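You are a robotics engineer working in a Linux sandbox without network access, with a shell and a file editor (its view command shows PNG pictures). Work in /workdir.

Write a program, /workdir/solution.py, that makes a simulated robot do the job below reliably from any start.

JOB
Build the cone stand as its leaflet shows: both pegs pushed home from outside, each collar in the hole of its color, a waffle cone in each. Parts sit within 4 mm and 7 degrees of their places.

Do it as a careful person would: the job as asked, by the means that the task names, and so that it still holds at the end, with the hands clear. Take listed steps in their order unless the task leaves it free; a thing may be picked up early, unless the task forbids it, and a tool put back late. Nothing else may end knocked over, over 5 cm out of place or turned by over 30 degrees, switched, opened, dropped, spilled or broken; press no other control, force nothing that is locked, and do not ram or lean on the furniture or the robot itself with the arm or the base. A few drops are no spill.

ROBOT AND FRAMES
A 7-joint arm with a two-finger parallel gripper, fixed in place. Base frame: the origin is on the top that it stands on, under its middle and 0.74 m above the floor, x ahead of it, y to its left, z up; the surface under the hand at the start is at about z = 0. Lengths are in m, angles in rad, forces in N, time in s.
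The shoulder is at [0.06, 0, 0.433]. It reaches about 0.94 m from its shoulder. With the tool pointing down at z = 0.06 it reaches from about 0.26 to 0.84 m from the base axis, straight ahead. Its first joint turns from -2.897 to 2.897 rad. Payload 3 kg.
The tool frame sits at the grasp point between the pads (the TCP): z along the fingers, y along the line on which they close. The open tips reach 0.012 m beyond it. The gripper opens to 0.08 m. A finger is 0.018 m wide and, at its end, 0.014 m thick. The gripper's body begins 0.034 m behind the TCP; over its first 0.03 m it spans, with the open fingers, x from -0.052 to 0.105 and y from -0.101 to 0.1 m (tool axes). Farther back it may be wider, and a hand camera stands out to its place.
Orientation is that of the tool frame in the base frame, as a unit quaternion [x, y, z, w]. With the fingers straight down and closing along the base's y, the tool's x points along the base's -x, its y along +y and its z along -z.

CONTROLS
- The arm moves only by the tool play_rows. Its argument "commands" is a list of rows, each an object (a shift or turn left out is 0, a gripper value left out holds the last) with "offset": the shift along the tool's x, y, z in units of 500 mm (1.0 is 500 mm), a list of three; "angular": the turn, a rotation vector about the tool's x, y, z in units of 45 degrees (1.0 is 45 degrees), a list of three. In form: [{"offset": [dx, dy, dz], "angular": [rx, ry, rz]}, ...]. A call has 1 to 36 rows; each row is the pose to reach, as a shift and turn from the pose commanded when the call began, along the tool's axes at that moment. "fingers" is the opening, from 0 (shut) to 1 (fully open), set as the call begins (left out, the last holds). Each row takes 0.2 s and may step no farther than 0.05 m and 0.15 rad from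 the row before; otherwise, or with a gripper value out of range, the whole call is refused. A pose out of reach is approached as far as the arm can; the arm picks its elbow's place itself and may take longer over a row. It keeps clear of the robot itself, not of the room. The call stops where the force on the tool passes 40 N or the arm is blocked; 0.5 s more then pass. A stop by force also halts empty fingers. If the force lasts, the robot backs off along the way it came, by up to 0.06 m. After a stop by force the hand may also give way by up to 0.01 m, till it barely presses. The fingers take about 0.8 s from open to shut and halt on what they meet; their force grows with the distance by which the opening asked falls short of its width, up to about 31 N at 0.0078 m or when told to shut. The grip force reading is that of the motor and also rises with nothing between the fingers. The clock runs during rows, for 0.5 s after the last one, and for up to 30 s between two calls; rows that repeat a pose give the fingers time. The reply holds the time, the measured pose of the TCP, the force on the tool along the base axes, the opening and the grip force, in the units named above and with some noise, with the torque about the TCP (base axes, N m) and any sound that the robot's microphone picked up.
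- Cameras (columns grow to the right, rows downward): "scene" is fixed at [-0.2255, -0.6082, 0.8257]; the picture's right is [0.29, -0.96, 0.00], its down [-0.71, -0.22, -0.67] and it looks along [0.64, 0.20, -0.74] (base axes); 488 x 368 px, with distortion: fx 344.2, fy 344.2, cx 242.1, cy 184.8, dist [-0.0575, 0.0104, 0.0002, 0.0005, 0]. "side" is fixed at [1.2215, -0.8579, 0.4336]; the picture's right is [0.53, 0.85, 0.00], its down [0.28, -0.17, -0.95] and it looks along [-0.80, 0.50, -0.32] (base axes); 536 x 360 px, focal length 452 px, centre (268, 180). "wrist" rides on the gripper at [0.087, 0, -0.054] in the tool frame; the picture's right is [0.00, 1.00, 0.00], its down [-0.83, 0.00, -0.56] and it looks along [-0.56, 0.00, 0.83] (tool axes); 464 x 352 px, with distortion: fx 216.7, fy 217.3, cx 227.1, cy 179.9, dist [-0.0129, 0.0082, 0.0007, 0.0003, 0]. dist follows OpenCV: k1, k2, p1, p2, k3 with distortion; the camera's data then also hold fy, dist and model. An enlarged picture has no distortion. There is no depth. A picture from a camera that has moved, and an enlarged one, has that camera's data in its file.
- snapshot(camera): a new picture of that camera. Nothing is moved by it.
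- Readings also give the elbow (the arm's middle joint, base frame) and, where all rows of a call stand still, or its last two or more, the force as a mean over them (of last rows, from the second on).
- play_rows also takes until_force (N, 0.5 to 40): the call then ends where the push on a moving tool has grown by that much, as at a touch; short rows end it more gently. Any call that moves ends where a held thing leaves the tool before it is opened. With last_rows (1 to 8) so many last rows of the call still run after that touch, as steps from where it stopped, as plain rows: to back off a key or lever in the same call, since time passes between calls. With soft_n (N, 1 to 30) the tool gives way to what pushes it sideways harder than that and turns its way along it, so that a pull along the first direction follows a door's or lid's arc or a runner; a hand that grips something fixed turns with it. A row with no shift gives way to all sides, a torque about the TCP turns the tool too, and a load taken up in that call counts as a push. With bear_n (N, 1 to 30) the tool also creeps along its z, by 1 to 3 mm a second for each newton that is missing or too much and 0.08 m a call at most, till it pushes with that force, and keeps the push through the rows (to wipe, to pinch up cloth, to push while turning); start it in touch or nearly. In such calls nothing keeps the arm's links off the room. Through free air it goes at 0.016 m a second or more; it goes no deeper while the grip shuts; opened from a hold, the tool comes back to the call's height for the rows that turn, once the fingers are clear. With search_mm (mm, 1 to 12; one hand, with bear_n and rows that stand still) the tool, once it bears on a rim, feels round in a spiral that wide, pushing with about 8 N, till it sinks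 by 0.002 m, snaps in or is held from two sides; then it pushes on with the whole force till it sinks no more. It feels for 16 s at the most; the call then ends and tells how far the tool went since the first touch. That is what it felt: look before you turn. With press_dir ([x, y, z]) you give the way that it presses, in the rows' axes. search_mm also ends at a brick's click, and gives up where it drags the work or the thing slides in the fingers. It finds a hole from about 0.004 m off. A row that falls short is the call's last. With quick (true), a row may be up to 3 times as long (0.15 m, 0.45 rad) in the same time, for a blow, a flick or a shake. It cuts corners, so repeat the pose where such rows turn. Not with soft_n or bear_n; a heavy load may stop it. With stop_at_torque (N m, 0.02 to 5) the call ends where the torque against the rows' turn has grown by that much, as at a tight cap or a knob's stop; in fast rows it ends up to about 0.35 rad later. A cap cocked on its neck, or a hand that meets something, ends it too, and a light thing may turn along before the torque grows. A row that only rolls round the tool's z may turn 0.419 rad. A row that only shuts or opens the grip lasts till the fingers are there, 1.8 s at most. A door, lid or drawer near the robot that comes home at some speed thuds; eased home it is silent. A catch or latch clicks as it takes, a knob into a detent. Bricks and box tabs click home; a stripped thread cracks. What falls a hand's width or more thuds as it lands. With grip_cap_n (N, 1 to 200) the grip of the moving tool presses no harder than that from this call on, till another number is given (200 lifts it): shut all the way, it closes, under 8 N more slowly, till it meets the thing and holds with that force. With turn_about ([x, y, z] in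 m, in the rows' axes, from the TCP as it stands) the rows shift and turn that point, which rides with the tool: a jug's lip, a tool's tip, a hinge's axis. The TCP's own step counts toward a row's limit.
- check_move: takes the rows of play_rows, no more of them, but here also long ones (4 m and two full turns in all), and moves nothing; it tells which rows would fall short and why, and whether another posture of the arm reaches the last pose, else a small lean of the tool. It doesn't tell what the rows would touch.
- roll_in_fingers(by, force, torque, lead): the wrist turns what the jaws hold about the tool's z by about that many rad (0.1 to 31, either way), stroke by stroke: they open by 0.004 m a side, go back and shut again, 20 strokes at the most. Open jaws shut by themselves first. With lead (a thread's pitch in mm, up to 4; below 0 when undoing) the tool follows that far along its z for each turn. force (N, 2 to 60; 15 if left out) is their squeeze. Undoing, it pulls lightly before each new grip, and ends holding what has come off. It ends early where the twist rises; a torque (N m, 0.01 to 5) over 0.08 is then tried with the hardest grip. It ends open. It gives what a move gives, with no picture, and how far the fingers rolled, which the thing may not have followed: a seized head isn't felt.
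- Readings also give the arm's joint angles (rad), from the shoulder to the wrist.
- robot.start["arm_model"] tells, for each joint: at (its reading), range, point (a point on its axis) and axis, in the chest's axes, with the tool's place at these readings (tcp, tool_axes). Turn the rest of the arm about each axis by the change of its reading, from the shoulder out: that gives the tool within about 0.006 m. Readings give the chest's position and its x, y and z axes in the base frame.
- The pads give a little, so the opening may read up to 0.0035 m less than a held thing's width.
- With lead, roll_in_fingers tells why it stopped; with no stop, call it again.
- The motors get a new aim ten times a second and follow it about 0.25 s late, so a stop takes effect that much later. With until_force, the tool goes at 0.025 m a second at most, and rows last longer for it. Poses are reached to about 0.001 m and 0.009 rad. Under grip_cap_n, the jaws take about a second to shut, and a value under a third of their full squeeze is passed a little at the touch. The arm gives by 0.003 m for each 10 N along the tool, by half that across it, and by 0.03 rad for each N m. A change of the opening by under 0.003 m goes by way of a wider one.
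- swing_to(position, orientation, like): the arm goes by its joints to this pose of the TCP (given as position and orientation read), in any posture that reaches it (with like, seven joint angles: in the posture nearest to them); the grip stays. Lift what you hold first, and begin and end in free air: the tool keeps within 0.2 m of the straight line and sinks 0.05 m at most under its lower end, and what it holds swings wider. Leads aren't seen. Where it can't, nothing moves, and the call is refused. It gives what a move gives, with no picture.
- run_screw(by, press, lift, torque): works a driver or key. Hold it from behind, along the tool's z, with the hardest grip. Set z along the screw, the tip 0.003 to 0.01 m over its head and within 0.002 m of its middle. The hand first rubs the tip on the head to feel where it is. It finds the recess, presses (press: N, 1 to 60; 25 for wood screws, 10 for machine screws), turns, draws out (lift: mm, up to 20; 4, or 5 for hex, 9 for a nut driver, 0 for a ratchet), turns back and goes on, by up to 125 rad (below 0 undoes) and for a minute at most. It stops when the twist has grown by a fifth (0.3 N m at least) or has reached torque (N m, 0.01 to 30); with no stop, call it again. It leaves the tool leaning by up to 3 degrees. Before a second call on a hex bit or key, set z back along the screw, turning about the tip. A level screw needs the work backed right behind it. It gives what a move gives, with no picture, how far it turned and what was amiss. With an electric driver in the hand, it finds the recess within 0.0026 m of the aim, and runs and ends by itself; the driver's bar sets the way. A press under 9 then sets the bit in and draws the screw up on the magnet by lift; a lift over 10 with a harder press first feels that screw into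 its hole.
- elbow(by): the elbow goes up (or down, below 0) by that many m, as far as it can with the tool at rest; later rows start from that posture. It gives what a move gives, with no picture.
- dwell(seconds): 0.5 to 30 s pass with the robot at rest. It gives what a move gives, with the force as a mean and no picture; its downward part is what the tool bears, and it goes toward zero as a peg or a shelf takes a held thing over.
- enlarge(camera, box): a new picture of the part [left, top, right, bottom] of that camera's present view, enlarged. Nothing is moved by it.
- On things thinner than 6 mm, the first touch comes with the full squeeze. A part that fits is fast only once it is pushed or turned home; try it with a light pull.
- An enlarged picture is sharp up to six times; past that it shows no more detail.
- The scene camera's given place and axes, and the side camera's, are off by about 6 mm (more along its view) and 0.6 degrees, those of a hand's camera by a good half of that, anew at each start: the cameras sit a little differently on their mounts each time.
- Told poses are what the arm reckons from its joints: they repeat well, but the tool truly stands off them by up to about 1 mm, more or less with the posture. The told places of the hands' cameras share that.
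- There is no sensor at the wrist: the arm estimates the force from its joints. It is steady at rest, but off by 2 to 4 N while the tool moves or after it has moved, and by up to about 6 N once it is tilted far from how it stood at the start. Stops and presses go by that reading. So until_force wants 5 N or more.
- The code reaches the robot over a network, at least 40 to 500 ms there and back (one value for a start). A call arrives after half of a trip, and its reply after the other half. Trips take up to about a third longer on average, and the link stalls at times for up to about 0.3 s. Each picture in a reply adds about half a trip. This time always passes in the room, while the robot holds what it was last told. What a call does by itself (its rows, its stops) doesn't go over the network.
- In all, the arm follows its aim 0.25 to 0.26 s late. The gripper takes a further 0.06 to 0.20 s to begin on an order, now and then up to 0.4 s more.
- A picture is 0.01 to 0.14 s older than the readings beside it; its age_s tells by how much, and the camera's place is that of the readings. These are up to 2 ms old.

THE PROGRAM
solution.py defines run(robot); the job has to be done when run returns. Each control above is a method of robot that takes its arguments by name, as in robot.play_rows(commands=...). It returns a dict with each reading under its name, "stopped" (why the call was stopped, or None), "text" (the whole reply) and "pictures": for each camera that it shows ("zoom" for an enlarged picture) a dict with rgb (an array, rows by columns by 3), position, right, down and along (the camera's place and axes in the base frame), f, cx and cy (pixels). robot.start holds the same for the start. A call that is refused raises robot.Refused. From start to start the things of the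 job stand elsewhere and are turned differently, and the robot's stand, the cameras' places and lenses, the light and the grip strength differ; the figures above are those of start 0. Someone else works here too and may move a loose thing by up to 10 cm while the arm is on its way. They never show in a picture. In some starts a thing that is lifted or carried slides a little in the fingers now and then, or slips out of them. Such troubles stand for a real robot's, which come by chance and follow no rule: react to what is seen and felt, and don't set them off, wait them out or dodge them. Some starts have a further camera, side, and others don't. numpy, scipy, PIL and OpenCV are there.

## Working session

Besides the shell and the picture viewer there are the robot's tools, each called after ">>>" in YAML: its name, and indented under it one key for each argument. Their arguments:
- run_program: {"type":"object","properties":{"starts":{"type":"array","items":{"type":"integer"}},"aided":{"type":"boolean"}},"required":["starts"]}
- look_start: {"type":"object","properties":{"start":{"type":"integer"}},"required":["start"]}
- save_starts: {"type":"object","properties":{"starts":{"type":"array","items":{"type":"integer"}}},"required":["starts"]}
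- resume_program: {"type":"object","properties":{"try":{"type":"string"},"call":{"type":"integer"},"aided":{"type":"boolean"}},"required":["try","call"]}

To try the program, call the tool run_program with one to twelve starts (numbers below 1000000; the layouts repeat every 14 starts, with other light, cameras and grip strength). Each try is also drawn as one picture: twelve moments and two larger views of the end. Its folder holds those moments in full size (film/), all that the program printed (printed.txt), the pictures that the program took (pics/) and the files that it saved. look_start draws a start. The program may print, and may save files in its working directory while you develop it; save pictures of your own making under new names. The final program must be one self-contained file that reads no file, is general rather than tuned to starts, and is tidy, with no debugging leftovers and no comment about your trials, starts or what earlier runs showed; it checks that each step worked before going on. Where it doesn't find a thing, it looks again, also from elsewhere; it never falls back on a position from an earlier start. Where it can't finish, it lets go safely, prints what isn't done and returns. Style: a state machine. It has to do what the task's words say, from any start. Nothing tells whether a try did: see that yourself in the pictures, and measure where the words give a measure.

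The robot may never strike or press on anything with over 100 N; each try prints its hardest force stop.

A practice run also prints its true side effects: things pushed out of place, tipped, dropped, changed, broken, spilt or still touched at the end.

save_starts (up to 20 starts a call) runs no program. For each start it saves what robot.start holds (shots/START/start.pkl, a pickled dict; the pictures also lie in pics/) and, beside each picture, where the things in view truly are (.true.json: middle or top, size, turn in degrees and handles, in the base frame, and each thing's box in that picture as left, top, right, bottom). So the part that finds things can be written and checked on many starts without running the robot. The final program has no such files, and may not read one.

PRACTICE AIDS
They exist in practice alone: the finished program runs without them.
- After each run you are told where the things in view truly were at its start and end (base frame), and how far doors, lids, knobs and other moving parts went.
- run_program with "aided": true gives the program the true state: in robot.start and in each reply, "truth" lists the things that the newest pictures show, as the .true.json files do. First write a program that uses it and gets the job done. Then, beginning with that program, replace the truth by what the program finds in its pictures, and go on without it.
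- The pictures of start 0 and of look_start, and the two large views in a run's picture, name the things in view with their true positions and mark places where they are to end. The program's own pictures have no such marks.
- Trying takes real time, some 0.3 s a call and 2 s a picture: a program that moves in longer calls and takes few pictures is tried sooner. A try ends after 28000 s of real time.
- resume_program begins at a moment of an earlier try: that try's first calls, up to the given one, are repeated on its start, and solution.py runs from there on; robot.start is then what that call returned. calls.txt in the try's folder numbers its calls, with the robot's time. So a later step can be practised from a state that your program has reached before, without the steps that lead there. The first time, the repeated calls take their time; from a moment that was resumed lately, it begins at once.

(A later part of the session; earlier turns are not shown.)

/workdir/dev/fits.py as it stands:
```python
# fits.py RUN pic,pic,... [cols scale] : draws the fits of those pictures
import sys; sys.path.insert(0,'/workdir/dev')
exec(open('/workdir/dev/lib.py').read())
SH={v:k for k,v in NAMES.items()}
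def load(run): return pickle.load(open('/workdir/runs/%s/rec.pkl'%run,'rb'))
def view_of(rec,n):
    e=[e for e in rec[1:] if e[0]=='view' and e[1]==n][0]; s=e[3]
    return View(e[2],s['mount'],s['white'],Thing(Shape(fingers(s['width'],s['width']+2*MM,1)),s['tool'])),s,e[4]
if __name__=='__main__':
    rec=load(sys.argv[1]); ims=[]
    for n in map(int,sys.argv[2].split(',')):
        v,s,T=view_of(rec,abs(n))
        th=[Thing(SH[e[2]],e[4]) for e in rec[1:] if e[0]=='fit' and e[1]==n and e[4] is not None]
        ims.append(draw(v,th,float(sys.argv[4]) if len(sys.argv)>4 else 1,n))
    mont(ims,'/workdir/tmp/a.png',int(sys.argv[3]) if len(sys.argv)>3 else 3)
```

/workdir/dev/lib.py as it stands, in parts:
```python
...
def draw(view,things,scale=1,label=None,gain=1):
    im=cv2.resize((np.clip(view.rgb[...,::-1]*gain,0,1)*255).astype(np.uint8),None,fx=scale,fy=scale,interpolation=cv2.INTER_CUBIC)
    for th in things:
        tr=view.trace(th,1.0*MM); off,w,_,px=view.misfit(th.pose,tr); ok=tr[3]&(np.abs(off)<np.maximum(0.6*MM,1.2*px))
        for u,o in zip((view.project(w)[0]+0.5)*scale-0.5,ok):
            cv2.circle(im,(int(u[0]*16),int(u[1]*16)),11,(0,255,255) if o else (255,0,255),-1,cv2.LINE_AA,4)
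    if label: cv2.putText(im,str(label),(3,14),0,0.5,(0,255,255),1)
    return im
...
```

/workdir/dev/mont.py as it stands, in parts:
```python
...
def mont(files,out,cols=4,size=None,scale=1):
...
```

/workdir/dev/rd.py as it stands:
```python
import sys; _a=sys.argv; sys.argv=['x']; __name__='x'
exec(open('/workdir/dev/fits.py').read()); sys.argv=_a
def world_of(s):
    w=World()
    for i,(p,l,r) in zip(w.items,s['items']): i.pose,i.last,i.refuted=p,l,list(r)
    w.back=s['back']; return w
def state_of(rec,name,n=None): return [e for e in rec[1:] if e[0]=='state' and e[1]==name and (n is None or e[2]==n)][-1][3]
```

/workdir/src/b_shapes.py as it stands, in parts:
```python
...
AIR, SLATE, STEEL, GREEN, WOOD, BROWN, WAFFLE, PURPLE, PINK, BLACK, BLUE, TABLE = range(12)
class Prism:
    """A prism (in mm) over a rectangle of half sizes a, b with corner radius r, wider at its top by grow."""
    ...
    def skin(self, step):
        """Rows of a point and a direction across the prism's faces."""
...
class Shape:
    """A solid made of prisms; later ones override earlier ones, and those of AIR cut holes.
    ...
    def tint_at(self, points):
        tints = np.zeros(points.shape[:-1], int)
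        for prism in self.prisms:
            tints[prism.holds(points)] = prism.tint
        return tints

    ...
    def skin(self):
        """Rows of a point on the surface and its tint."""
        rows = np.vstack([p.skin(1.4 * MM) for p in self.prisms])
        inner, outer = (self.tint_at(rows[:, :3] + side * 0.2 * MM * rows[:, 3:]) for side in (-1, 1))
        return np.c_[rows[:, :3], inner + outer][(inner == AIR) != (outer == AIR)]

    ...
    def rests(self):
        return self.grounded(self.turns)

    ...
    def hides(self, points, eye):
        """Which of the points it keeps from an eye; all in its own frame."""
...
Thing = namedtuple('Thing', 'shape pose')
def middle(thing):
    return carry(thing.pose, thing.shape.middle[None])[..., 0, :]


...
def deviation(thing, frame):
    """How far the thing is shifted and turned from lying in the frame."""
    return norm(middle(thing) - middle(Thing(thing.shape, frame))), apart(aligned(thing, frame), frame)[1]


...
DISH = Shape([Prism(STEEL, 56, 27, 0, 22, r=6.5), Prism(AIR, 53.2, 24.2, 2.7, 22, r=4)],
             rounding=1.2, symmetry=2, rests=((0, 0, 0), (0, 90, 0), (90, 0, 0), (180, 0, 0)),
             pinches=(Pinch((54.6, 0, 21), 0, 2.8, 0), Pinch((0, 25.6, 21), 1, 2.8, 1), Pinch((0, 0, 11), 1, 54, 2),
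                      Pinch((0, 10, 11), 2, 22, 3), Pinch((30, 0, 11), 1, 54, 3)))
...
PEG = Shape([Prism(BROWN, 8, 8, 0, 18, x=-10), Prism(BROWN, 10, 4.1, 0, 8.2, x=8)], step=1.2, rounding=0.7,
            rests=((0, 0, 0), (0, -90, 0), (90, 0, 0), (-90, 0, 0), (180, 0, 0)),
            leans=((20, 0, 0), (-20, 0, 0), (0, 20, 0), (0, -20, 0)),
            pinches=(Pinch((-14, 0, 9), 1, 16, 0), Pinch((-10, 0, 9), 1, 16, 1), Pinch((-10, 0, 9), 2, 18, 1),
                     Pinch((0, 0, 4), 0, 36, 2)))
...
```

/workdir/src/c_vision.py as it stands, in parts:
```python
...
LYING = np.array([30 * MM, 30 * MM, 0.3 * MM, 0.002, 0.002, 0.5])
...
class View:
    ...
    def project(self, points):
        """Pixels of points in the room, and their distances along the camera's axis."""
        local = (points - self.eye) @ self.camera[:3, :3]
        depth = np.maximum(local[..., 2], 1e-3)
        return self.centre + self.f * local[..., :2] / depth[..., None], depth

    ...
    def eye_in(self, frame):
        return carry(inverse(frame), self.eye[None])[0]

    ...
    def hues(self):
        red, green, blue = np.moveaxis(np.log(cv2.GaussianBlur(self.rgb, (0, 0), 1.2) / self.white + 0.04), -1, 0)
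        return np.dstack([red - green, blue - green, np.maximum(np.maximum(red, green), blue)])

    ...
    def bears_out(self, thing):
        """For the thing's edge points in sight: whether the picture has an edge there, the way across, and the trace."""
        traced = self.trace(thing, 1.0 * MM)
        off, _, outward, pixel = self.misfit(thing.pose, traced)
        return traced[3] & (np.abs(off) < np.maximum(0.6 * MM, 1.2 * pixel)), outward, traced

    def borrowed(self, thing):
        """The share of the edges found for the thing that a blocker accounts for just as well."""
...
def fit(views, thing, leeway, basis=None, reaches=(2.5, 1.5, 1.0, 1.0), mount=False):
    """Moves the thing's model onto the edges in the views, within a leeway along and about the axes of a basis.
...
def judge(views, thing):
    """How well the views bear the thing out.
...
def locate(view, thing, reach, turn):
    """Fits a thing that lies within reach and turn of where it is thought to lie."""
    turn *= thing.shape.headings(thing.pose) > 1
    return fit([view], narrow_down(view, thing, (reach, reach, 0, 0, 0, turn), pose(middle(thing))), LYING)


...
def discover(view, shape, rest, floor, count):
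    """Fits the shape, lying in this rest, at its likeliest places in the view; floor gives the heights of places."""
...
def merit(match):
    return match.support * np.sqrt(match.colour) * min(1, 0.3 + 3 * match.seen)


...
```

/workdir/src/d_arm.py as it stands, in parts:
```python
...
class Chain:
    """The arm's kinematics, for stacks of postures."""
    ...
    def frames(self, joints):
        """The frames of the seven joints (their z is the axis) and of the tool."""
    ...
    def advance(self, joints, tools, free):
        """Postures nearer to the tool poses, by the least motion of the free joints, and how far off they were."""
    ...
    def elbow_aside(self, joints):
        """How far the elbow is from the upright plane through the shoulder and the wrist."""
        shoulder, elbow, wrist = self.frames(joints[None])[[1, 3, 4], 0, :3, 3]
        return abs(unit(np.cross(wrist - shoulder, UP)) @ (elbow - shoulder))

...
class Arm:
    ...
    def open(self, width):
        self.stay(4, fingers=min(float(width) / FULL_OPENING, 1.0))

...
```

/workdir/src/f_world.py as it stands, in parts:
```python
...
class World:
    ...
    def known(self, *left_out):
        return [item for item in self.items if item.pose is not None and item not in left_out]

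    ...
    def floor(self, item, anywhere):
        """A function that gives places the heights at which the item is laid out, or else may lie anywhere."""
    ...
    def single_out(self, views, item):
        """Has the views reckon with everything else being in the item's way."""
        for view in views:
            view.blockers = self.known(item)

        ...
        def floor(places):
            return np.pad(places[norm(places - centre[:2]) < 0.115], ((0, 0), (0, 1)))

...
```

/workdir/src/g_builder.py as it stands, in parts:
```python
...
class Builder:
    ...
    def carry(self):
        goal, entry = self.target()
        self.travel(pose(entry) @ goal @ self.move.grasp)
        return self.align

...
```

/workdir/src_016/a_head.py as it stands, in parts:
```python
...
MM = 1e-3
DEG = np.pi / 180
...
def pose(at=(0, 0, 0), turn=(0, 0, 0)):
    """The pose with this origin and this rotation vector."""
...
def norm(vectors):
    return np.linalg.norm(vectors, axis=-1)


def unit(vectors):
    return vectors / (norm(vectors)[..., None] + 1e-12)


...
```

```bash
cd /workdir; grep -n -B9 -A14 "held thing left" runs/017_start2/dev.txt | grep -v "tray\|rack\| foot\|elbow\|upright True\|peg True" | cut -c1-150 | head -26; echo ......; awk '/== inspect .* black collar/{f=1} f{print} /== recover .* black/{exit}' runs/017_start2/dev.txt | grep -v "tray\|cone True\|cone None" | cut -c1-150; grep -A12 "== recover .* black" runs/017_start2/dev.txt | grep "TRUTH\|found" | cut -c1-150
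```

```text
159-   pic 26 #67 f398
160-     dish True sup 0.80 col 0.44 seen 0.70 d [ 0.6 -0.4 -0.2] 0.2 ERR [ 1.4 -2.  -0.1] yaw -0.4 tilt 0.1/0
161-   #68 t206 14 until=10 [  -1.2 -404.8   33.9] F [ 1.  -0.2  0. ] w17.4 q357 -0.0 1.0 0.0 -0.9  
162-   #69 t208 6 finge=0.00 grip_=200 [  -1.2 -404.9   33.9] F [ 0.8 -0.6  1.1] w2.4 q357 -0.0 1.0 0.0 -0.9  
163-   #70 t210 6  [  -1.5 -404.7   54.9] F [ 0.2  0.3 -0.2] w0.0 q357 -0.1 1.0 0.1 -0.9  
164-== carry #70 cpu65 right dish
165:   #71 t211 30  [  -1.7 -404.6   55.2] F [-1.7 -0.4  0.6] w0.0 q357 -0.1 1.0 0.1 -0.9 STOP stopped in row 1: the held thing left the tool; the com
166:!! TROUBLE the arm was stopped (stopped in row 1: the held thing left the tool; the commanded pose is now the measured one)
167-== recover #71 cpu65 right dish
168-   #72 t213 4  [  -1.6 -404.6   55.3] F [-1.5 -0.3  0.5] w0.0 q357 -0.1 1.0 0.1 -0.9  
169-   #73 t216 10  [  -1.4 -404.4  219.5] F [-1.3 -0.3 -1.1] w0.0 q357 -0.9 0.1 0.4 -0.2  
170-== search #73 cpu65 right dish
171-   #74 t220 16 finge=1.00 [  21.5 -405.1  297.8] F [-0.1 -1.1 -0.6] w79.6 q357 -0.9 -0.5 0.7 -1.3  
173-   pic 27 #76 f265
174-   #77 t226 14 finge=1.00 [  47.2 -435.6  297.5] F [-1.3 -0.1  0.9] w79.6 q357 -0.8 -0.3 0.6 -2.8  
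176-   pic 28 #79 f271
178-     found dish [  52.5 -403.3   21.5] sup 0.76 col 0.64 seen 0.68 ERR [ 1.  -0.8  0.3] yaw -0.4 tilt 0.0/0
179-     missing []
180-== search #79 cpu89 right dish
......
== inspect #249 cpu136 black collar
   #250 t656 12 finge=0.29 [ 648.3 -235.3  177.9] F [-0.7 -0.1  0. ] w23.2 q357 -0.3 0.3 0.9 -0.2  
   #251 t658 elbow by=0.30 [ 648.9 -236.8  178.1] F [-0.5 -0.7 -0.2] w23.2 q357 -0.1 0.1 0.9 -0.1  out of reach, approached as far as the arm can: row
   pic 78 #252 f225
     black True sup 0.91 col 0.45 seen 0.54 d [ 0.5 -0.   0. ] 0.0 ERR [ 1.5 -0.6  0.7] yaw 8.1 tilt 0.0/0
     blue True sup 0.88 col 0.77 seen 0.56 d [0.2 0.5 0. ] 0.0 ERR [ 0.5 -0.1  1.2] yaw 19.0 tilt 0.0/0
== pick #252 cpu137 black collar
   #253 t663 19 until=10 [ 648.7 -236.3   95.7] F [-0.4 -0.2  1.6] w23.2 q357 -0.1 0.1 0.8 -0.1  
   pic 79 #254 f216
     black True sup 0.85 col 0.53 seen 0.53 d [-0.4  0.7  0. ] 0.0 ERR [1.1 0.  0.8] yaw 8.1 tilt 0.0/0
     blue True sup 0.82 col 0.61 seen 0.57 d [-0.2  0.3  0. ] 0.0 ERR [0.2 0.3 1.3] yaw 19.0 tilt 0.0/0
   pic 80 #255 f536
     black True sup 0.83 col 0.44 seen 0.53 d [0.4 0.1 0. ] 0.0 ERR [1.6 0.1 0.8] yaw 10.8 tilt 0.0/0
   #256 t669 14 until=10 [ 650.3 -236.4   41.9] F [ 0.  -1.5  2. ] w23.2 q357 -0.1 0.1 0.8 -0.1 STOP stopped in row 14: the force on the tool changed 
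!! TROUBLE the way is not free (stopped in row 14: the force on the tool changed by as much as was asked; the commanded pose now lies on the row's lin
== recover #256 cpu138 black collar
     TRUTH cone collar [ 646. -283.   19.] yaw -1.0 tilt 0
     found black [ 645.9 -282.5   19.4] sup 0.80 col 0.39 seen 0.50 ERR [1.4 0.1 0.2] yaw -2.0 tilt 0.0/0
```

```bash
cd /workdir; cat > dev/d1.py <<'E'
exec(open('/workdir/dev/rd.py').read())
D=[]
for run in '016_start0 016_start1 016_start3 016_start7 017_start2 017_start4 017_start5 017_start6'.split():
    rec=load(run); state=None; st={}
    for e in rec[1:]:
        if e[0]=='state': state=e[1]
        if e[0]=='view': st[e[1]]=state
        if e[0]=='fit' and e[2]=='dish' and e[5] and st[e[1]] in('pick','check','align'):
            v,s,T=view_of(rec,e[1]); m=middle(Thing(DISH,e[4]))-s['drift']
            if v.f>270 and T and min(norm(m-t['centre']) for t in T)<0.003:
                w=world_of(s); v.blockers=[i for i in w.known() if not(i.shape is DISH and deviation(i,e[4])[0]<0.02)]
                t=min(T,key=lambda t:norm(m-t['centre'])); D.append((v,e[4],st[e[1]],t,s))
print(len(D),Counter(d[2] for d in D))
def score(a=56,b=27,top=22,bot=0,r=6.5,wall=2.8,fl=2.7,ri=4,rnd=1.2,grow=0):
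    sh=Shape([Prism(STEEL,a-grow,b-grow,bot,top,r=r,grow=grow),Prism(AIR,a-wall-grow,b-wall-grow,fl,top,r=ri,grow=grow)],rounding=rnd,symmetry=2)
    L=np.array([1,1,.5,0,0,0])*MM+np.array([0,0,0,.008,.008,.01])
    return np.mean([fit([d[0]],Thing(sh,d[1]),L,reaches=(1.5,1)).support for d in D])
P=dict(a=56,b=27,top=22,bot=0,r=6.5,wall=2.8,fl=2.7,ri=4,rnd=1.2,grow=0); best=score(**P); print(best)
for it in range(2):
    for k in ('rnd','b','wall','top','bot','fl','grow','a','r','ri'):
        for sg in (1,-1):
            ok=False
            while True:
                Q=dict(P); Q[k]+=sg*(0.8 if k in('r','ri') else 0.4); sc=score(**Q) if Q['rnd']>=0 else 0
                if sc>best+0.001: P,best,ok=Q,sc,True
                else: break
            if ok: break
    print('%.3f'%best,{k:round(v,1) for k,v in P.items()},flush=True)
E
timeout 570 python3 dev/d1.py
```

```text
64 Counter({'align': 31, 'pick': 18, 'check': 15})
0.7767953458671097
0.799 {'a': 56, 'b': 27, 'top': 21.6, 'bot': 0, 'r': 6.5, 'wall': 2.8, 'fl': 2.3, 'ri': 5.6, 'rnd': 1.6, 'grow': 0}
0.799 {'a': 56, 'b': 27, 'top': 21.6, 'bot': 0, 'r': 6.5, 'wall': 2.8, 'fl': 2.3, 'ri': 5.6, 'rnd': 1.6, 'grow': 0}
```

```bash
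cd /workdir; cat > dev/k4.py <<'E'
exec(open('/workdir/dev/rd.py').read())
rec=load('017_start2'); ch=Chain(rec[0]); seen=0
for e in rec[1:]:
    if e[0]=='view' and e[1] in (5,6,13,16,27,28,78):
        q=e[3]['joints'].copy(); out=[]
        for sg in (1,-1):
            p=q.copy(); T=ch.frames(q[None])[7]
            for i in range(40):
                F=ch.frames(p[None])[:,0]; ax=F[:7,:3,2]; J=np.c_[np.cross(ax,F[7,:3,3]-F[:7,:3,3]),ax].T; n=np.linalg.svd(J)[2][-1]
                n*=np.sign(n[2])*sg; p=p+n*0.05
                p=ch.advance(p[None],T,np.ones(7))[0][0]; out.append((ch.frames(p[None])[3,0,2,3],p[2],ch.elbow_aside(p)))
        b=max(out); z=min(out,key=lambda o:abs(o[1]))
        print(e[1],q,'z %.0f aside %.0f'%(ch.frames(q[None])[3,0,2,3]*1e3,ch.elbow_aside(q)*1e3),'| highest z %.0f q3 %.2f aside %.0f'%(b[0]*1e3,b[1],b[2]*1e3),'| q3=0: z %.0f'%(z[0]*1e3))
E
python3 dev/k4.py
```

```text
5 [-0.92 -0.08  0.24  2.45  0.17  0.78  1.47] z 755 aside 6 | highest z 755 q3 -0.00 aside 0 | q3=0: z 755
6 [-0.81  0.44  0.45  1.52 -0.23  1.33 -0.32] z 687 aside 35 | highest z 691 q3 -0.02 aside 2 | q3=0: z 691
13 [-0.17  0.22 -0.47  2.51  0.13  0.44  1.52] z 725 aside 30 | highest z 727 q3 -0.03 aside 2 | q3=0: z 727
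16 [-0.87 -0.17 -0.32  2.63 -0.44  0.99 -0.57] z 758 aside 17 | highest z 758 q3 -0.00 aside 0 | q3=0: z 758
27 [-1.09 -0.23 -0.58  2.68 -0.37  0.68 -1.36] z 757 aside 40 | highest z 759 q3 0.01 aside 1 | q3=0: z 759
28 [-0.8  -0.21 -0.83  2.65 -0.32  0.56 -2.76] z 754 aside 48 | highest z 758 q3 -0.01 aside 0 | q3=0: z 758
78 [-0.26  0.69 -0.13  1.71  0.11  0.92 -0.07] z 624 aside 18 | highest z 625 q3 -0.01 aside 2 | q3=0: z 625
```

```bash
cd /workdir; cat > dev/f1.py <<'E'
# true and false candidates: support on silhouette vs all
exec(open('/workdir/dev/rd.py').read())
def sil(v,th):
    hits,outw,(pts,px,nr,_)=v.bears_out(th)
    if len(pts)<5: return 0,0,0
    eye=v.eye_in(th.pose); o=outw@th.pose[:3,:3]; o=unit(o); free=[]
    for sg in (1,-1):
        p=pts+sg*o*2.0*MM; free.append(~(th.shape.hides(p,eye)|th.shape.hides(p,2*p-eye)|(th.shape.tint_at(p)>0)))
    s=free[0]^free[1]; sg=np.where(free[0],1,-1)[s]
    W=carry(th.pose,pts[s]); d=unit(outw[s])*sg[:,None]*2*MM
    at=lambda P:np.clip(v.project(P)[0]+0.5,0,v.size-1).astype(int).T[::-1]
    a,b=v.hues[tuple(at(W+d))],v.hues[tuple(at(W-d))]
    con=norm((a-b)*(2,2,1))
    return hits[s].sum()/(s.sum()+3),(hits[s]&(con>0.25)).sum()/(s.sum()+3),(hits[s]&(con>0.45)).sum()/(s.sum()+3)
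if __name__=='__main__':
  for run,pics in eval(sys.argv[1]):
    rec=load(run)
    for n in pics:
        v,s,T=view_of(rec,n); w=world_of(s); item=[i for i in w.parts if i.shape is PEG][1]
        for i in w.parts:
            if i.shape is PEG: i.pose=None
        w.single_out([v],item); floor=w.floor(item,True); C=[]
        for k,rest in enumerate(PEG.rests):
            for m in discover(v,PEG,rest,floor,4):
                th=Thing(PEG,m.pose); c=middle(th)-s['drift']; err=min([norm(c-t['centre']) for t in T if 'peg' in t['name']] or [1])
                C.append((merit(m),k,c*1e3,err*1e3,m,sil(v,th),v.borrowed(th)))
        C.sort(key=lambda c:-c[0]); print(run,n,'f%.0f'%v.f,[(np.array(t['centre'])*1e3,t['tilt']) for t in T if 'peg' in t['name']])
        for c in [c for c in C if c[3]<8][:3]+[c for c in C if c[3]>=8][:3]: print('   k%d'%c[1],c[2].round(),'err%3.0f'%c[3],'merit %.2f sup %.2f col %.2f'%(c[0],c[4].support,c[4].colour),'sil %.2f %.2f %.2f'%c[5],'bor %.2f'%c[6])
E
timeout 580 python3 dev/f1.py "[('017_start4',(61,62,70,71)),('017_start2',(27,)),('017_start5',(17,18))]"; python3 dev/fits.py 017_start4 61,62,70,71 2 1.3
```

```text
(no output)
```

View /workdir/tmp/a.png

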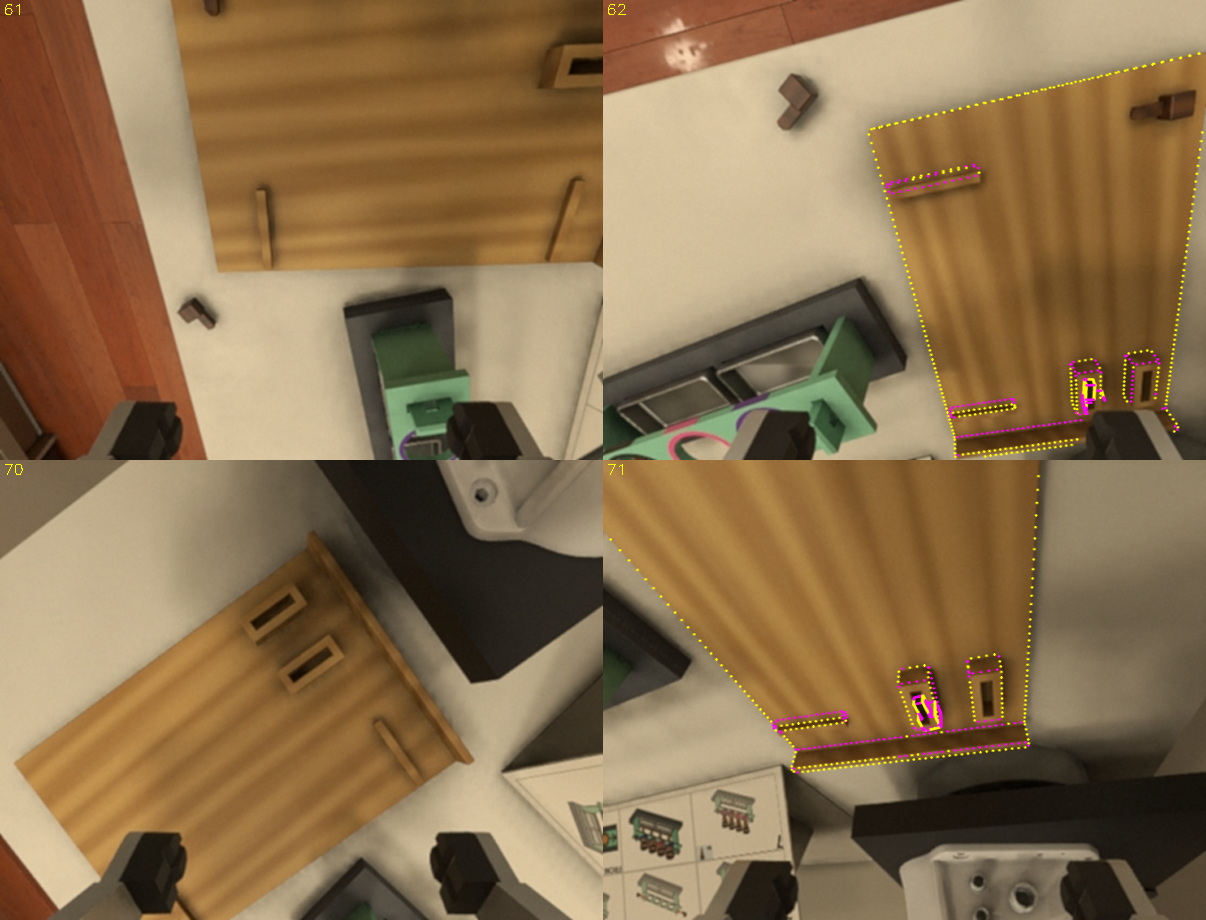

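```bash
cd /workdir; sed -i "s/^if __name__=='__main__':/if len(sys.argv)>1 and sys.argv[1][0]=='[':/" dev/f1.py; timeout 580 python3 dev/f1.py "[('017_start4',(61,62,71)),('017_start5',(17,))]"
```

```text
017_start4 61 f262 [(array([   8., -463.,   19.]), 0), (array([ 259., -518.,    8.]), 90)]
   k2 [ 444. -750.    8.] err297 merit 0.48 sup 0.50 col 0.92 sil 0.68 0.66 0.52 bor 0.00
   k4 [ 152. -443.   19.] err131 merit 0.48 sup 0.55 col 0.77 sil 0.56 0.37 0.13 bor 0.14
   k3 [ 442. -752.    8.] err297 merit 0.47 sup 0.49 col 0.90 sil 0.67 0.59 0.21 bor 0.00
017_start4 62 f269 [(array([   8., -463.,   19.]), 0), (array([ 259., -518.,    8.]), 90)]
   k0 [   8. -464.   19.] err  1 merit 0.59 sup 0.63 col 0.87 sil 0.71 0.71 0.65 bor 0.00
   k4 [   8. -464.   19.] err  1 merit 0.59 sup 0.63 col 0.90 sil 0.77 0.77 0.69 bor 0.00
   k2 [   7. -466.   18.] err  3 merit 0.34 sup 0.37 col 0.84 sil 0.43 0.43 0.35 bor 0.00
   k1 [ -20. -152.   18.] err312 merit 0.35 sup 0.46 col 0.83 sil 0.50 0.50 0.50 bor 0.96
   k2 [  58. -218.   34.] err251 merit 0.32 sup 0.42 col 0.60 sil 0.54 0.53 0.53 bor 0.01
   k1 [   1. -463.   28.] err 12 merit 0.32 sup 0.34 col 0.87 sil 0.47 0.46 0.46 bor 0.00
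017_start4 71 f262 [(array([ 269., -323.,  123.]), 0), (array([ 259., -518.,    8.]), 90)]
   k4 [613.  81.   9.] err542 merit 0.28 sup 0.42 col 0.44 sil 0.51 0.43 0.10 bor 0.00
   k0 [597.  49.   9.] err509 merit 0.25 sup 0.37 col 0.43 sil 0.41 0.27 0.07 bor 0.00
   k4 [612.  77.   9.] err539 merit 0.24 sup 0.36 col 0.44 sil 0.41 0.36 0.15 bor 0.00
017_start5 17 f281 [(array([  59., -482.,   19.]), 0), (array([ 125., -482.,   19.]), 0)]
   k0 [ 125. -482.   19.] err  1 merit 0.69 sup 0.71 col 0.93 sil 0.72 0.72 0.67 bor 0.00
   k4 [ 125. -482.   19.] err  1 merit 0.69 sup 0.72 col 0.91 sil 0.73 0.73 0.68 bor 0.00
   k0 [  59. -482.   19.] err  0 merit 0.65 sup 0.66 col 0.96 sil 0.68 0.67 0.57 bor 0.00
   k1 [ 136. -482.   28.] err 15 merit 0.42 sup 0.43 col 0.93 sil 0.46 0.46 0.46 bor 0.00
   k1 [ 118. -478.   28.] err 12 merit 0.39 sup 0.41 col 0.94 sil 0.50 0.50 0.49 bor 0.00
   k1 [  66. -482.   28.] err 11 merit 0.31 sup 0.32 col 0.94 sil 0.33 0.32 0.19 bor 0.00
```

```bash
cd /workdir; cat > dev/f2.py <<'E'
exec(open('/workdir/dev/rd.py').read())
rec=load('017_start4'); ims=[]; V=[view_of(rec,n) for n in (61,62)]
for k in (2,3):
  for yaw in (30,210):
    P=pose(np.array([.259,-.518,0])+V[0][1]['drift'],(0,0,yaw*DEG))@PEG.rests[k]
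    m=locate(V[1][0],Thing(PEG,P),6*MM,0.3); m=fit([v[0] for v in V],Thing(PEG,m.pose),LYING); print(k,yaw,m[1:],middle(Thing(PEG,m.pose))*1e3,[judge([v[0]],Thing(PEG,m.pose))[1:3] for v in V])
    if m.support>0.45:
      for v,s,T in V:
        c=v.project(middle(Thing(PEG,m.pose)))[0].astype(int); im=draw(v,[Thing(PEG,m.pose)],6); ims.append(im[(c[1]-30)*6:(c[1]+30)*6,(c[0]-30)*6:(c[0]+30)*6])
        sk=v.skin(Thing(PEG,m.pose),100); px=(v.project(carry(m.pose,sk[:,:3]))[0]+.5).astype(int); print('   hue',np.percentile(v.hues[px[:,1],px[:,0]],(15,50,85),axis=0).T.ravel(),'wood',v.hues[150,330],'white',v.white)
mont(ims,'/workdir/tmp/a.png',4)
E
python3 dev/f2.py
```

```text
2 30 (np.float64(0.5194805194805194), np.float32(0.28164437), 0.6666666666666666, np.float64(0.13199999999999998)) [ 258.86 -517.61    7.8 ] [(np.float64(0.5538461538461539), np.float32(0.30791223)), (np.float64(0.4717948717948718), np.float32(0.25537652))]
   hue [ 0.02  0.09  0.15 -0.12 -0.04  0.   -1.03 -0.53 -0.2 ] wood [ 0.21 -0.41 -0.21] white [0.73 0.66 0.53]
   hue [ 0.02  0.09  0.16 -0.09 -0.05  0.01 -0.79 -0.62 -0.16] wood [ 0.24 -0.47 -0.29] white [0.73 0.66 0.53]
2 210 (np.float64(0.26865671641791045), np.float32(0.21213779), 0.6964912280701754, np.float64(-0.0438)) [ 250.32 -512.81    7.73] [(np.float64(0.30845771144278605), np.float32(0.24226615)), (np.float64(0.22330097087378642), np.float32(0.18200943))]
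3 30 (np.float64(0.37468354430379747), np.float32(0.18563345), 0.6842105263157895, np.float64(0.0324)) [ 251.94 -513.94    7.7 ] [(np.float64(0.415), np.float32(0.22401589)), (np.float64(0.325), np.float32(0.147251))]
3 210 (np.float64(0.2832512315270936), np.float32(0.19150427), 0.7035087719298245, np.float64(-0.0336)) [ 256.14 -520.15    7.7 ] [(np.float64(0.24019607843137256), np.float32(0.21447788)), (np.float64(0.3188405797101449), np.float32(0.16853067))]
```

View /workdir/tmp/a.png

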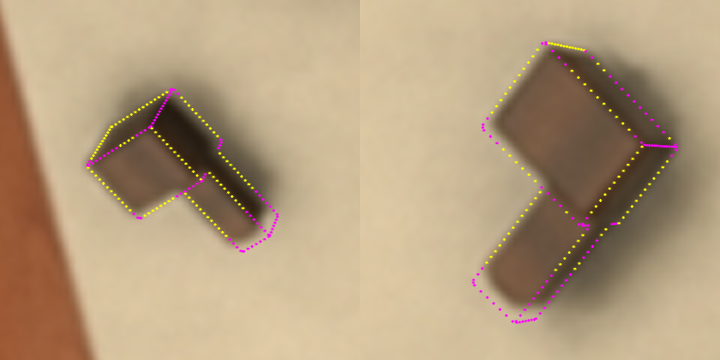

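```bash
cd /workdir; cat > dev/d2.py <<'E'
exec(open('/workdir/dev/rd.py').read())
D=[]; ims=[]
for run in '016_start0 016_start1 016_start3 016_start7 017_start2 017_start4 017_start5 017_start6'.split():
    rec=load(run); state=None; st={}
    for e in rec[1:]:
        if e[0]=='state': state=e[1]
        if e[0]=='view': st[e[1]]=state
        if e[0]=='fit' and e[2]=='peg' and e[5] and st[e[1]] in('pick','search'):
            v,s,T=view_of(rec,e[1]); m=middle(Thing(PEG,e[4]))-s['drift']
            if (v.f>400 or st[e[1]]=='search') and T and min(norm(m-t['centre']) for t in T)<0.003 and m[2]<0.05:
                w=world_of(s); v.blockers=[i for i in w.known() if not(i.shape is PEG and deviation(i,e[4])[0]<0.02)]
                D.append((v,e[4],st[e[1]]))
rec=load('017_start4')
for n in (61,62)*2:
    v,s,T=view_of(rec,n); D.append((v,pose(np.array([.2589,-.5176,0]),(0,0,30*DEG))@PEG.rests[2],'side'))
print(len(D),Counter(d[2] for d in D))
def shape(x0=-18,x1=-2,hb=8,ht=18,x2=18,sb=4.1,st=8.2,rnd=0.7,z0=0):
    return Shape([Prism(BROWN,(x1-x0)/2,hb,0,ht,x=(x0+x1)/2),Prism(BROWN,(x2-x1)/2,sb,z0,st,x=(x1+x2)/2)],step=1.2,rounding=rnd)
L=np.array([1.5,1.5,.4,0,0,0])*MM+np.array([0,0,0,.004,.004,.05])
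def score(**P):
    sh=shape(**P); return np.mean([fit([d[0]],Thing(sh,d[1]),L,reaches=(1.5,1)).support for d in D])
P=dict(x0=-18,x1=-2,hb=8,ht=18,x2=18,sb=4.1,st=8.2,rnd=0.7,z0=0); best=score(**P); print(best)
for it in range(2):
    for k in ('x2','rnd','hb','ht','sb','st','x1','z0'):
        for sg in (1,-1):
            ok=False
            while True:
                Q=dict(P); Q[k]+=sg*(0.6 if k=='x2' else 0.3); sc=score(**Q) if Q['rnd']>=0 and Q['z0']>=0 else 0
                if sc>best+0.002: P,best,ok=Q,sc,True
                else: break
            if ok: break
    print('%.3f'%best,{k:round(v,1) for k,v in P.items()},flush=True)
sh=shape(**P)
for d in [d for d in D if d[2]=='pick'][::2][:8]:
    v=d[0]; th=Thing(sh,fit([v],Thing(sh,d[1]),L,reaches=(1.5,1)).pose); c=np.clip(v.project(middle(th))[0].astype(int),100,v.size-100)
    ims.append(draw(v,[th],1.6,gain=1.5)[int((c[1]-100)*1.6):,int((c[0]-100)*1.6):][:320,:320])
mont(ims,'/workdir/tmp/a.png',4)
E
timeout 570 python3 dev/d2.py
```

```text
39 Counter({'search': 18, 'pick': 17, 'side': 4})
0.6858561159576683
0.726 {'x0': -18, 'x1': -2, 'hb': 8, 'ht': 18, 'x2': 16.2, 'sb': 4.1, 'st': 8.2, 'rnd': 1.0, 'z0': 0}
0.726 {'x0': -18, 'x1': -2, 'hb': 8, 'ht': 18, 'x2': 16.2, 'sb': 4.1, 'st': 8.2, 'rnd': 1.0, 'z0': 0}
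```

View /workdir/tmp/a.png

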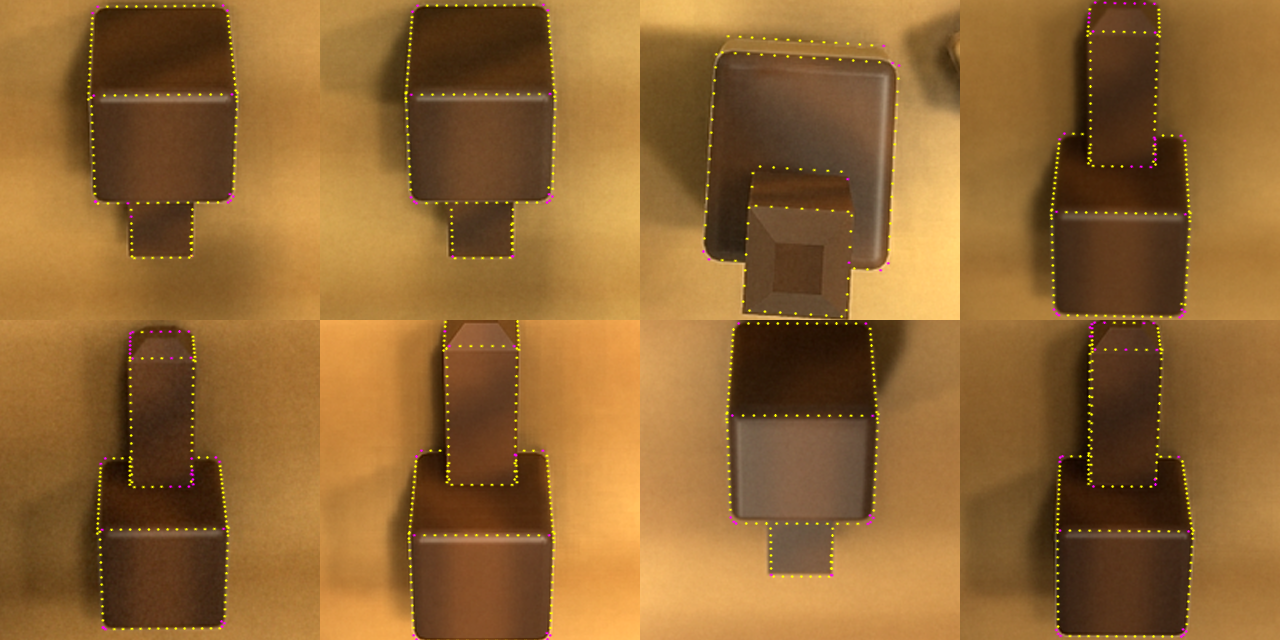

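```bash
cd /workdir; cat > dev/tl2.py <<'E'
# pegs, uprights, rack along the foot's x over time
exec(open('/workdir/dev/rd.py').read())
for run in sys.argv[1:]:
    rec=load(run); K={}; last=None; out=[]
    for e in rec[1:]:
        if e[0]=='state': st=e[1][:4]+str(e[3]['slot'])
        if e[0]=='view' and e[4]:
            for t in e[4]:
                c=np.array(t['centre'])*1e3
                if t['name']=='slate foot': F=c; a=t['yaw']*DEG; u=np.array([np.cos(a),np.sin(a),0]); u*=np.sign(u[0]); K['f']=c
            for t in e[4]:
                c=np.array(t['centre'])*1e3
                if 'f' in K and c[2]>60 and abs(np.cross(u,c-F)[2])<6:
                    x=(c-F)@u; n={'locking peg':'p','upright':'u','cone rack':'r'}.get(t['name'])
                    if n: K[n+('L' if x<-50 else 'R' if x>50 else '')]=x
            cur=tuple(round(K.get(k,0)) for k in ('pL','uL','r','uR','pR'))
            if 'pL' in K and cur!=last and abs(cur[0])<150 and abs(cur[4])<150: out.append('%s:%s'%(st,','.join(map(str,cur)))); last=cur
    print(run,' '.join(out))
E
python3 dev/tl2.py 016_start0 016_start7 017_start2 017_start5 017_start6; python3 - <<'E'
import json
T=json.load(open('/workdir/start0/pics/000_scene.true.json')) if __import__('os').path.exists('/workdir/start0/pics/000_scene.true.json') else json.load(open('/workdir/shots/0/pics/000_scene.true.json'))
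print([k for k in T]); print([t for t in T['things'] if 'peg' in t['name']][0])
E
```

```text
016_start0 chec5:-142,-139,1,141,0 chec6:-142,-139,1,140,143 chec7:-142,-139,1,140,142 chec8:-142,-139,1,140,143
016_start7 chec5:-141,-139,1,140,0 chec6:-142,-139,1,140,142 chec7:-142,-139,0,140,142
017_start2 chec5:-143,-139,0,139,0 chec6:-145,-140,-1,139,142 chec9:-144,-140,-1,139,142 chec14:-144,-140,-1,139,141 chec6:-144,-140,-1,139,142 chec6:-144,-140,-1,139,141 chec6:-144,-140,-1,138,141 chec6:-144,-140,-1,138,140 chec6:-144,-140,-1,138,141 chec6:-144,-140,-1,139,142 chec6:-144,-140,-1,138,140 chec6:-144,-140,-1,138,141
017_start5 chec5:-142,-140,0,140,0 chec6:-145,-141,-1,140,142 chec7:-145,-141,-1,139,142 chec9:-145,-141,-1,140,142
017_start6 chec5:-142,-140,0,140,0 chec6:-143,-140,0,139,141 chec8:-143,-140,0,139,142
['time_s', 'things']
{'name': 'locking peg', 'centre': [0.059, -0.482, 0.019], 'size': [0.036, 0.016, 0.018], 'yaw': 0.0, 'tilt': 0, 'foot_top_z': [0.01, 0.028], 'box': [221, 308, 230, 324]}
```

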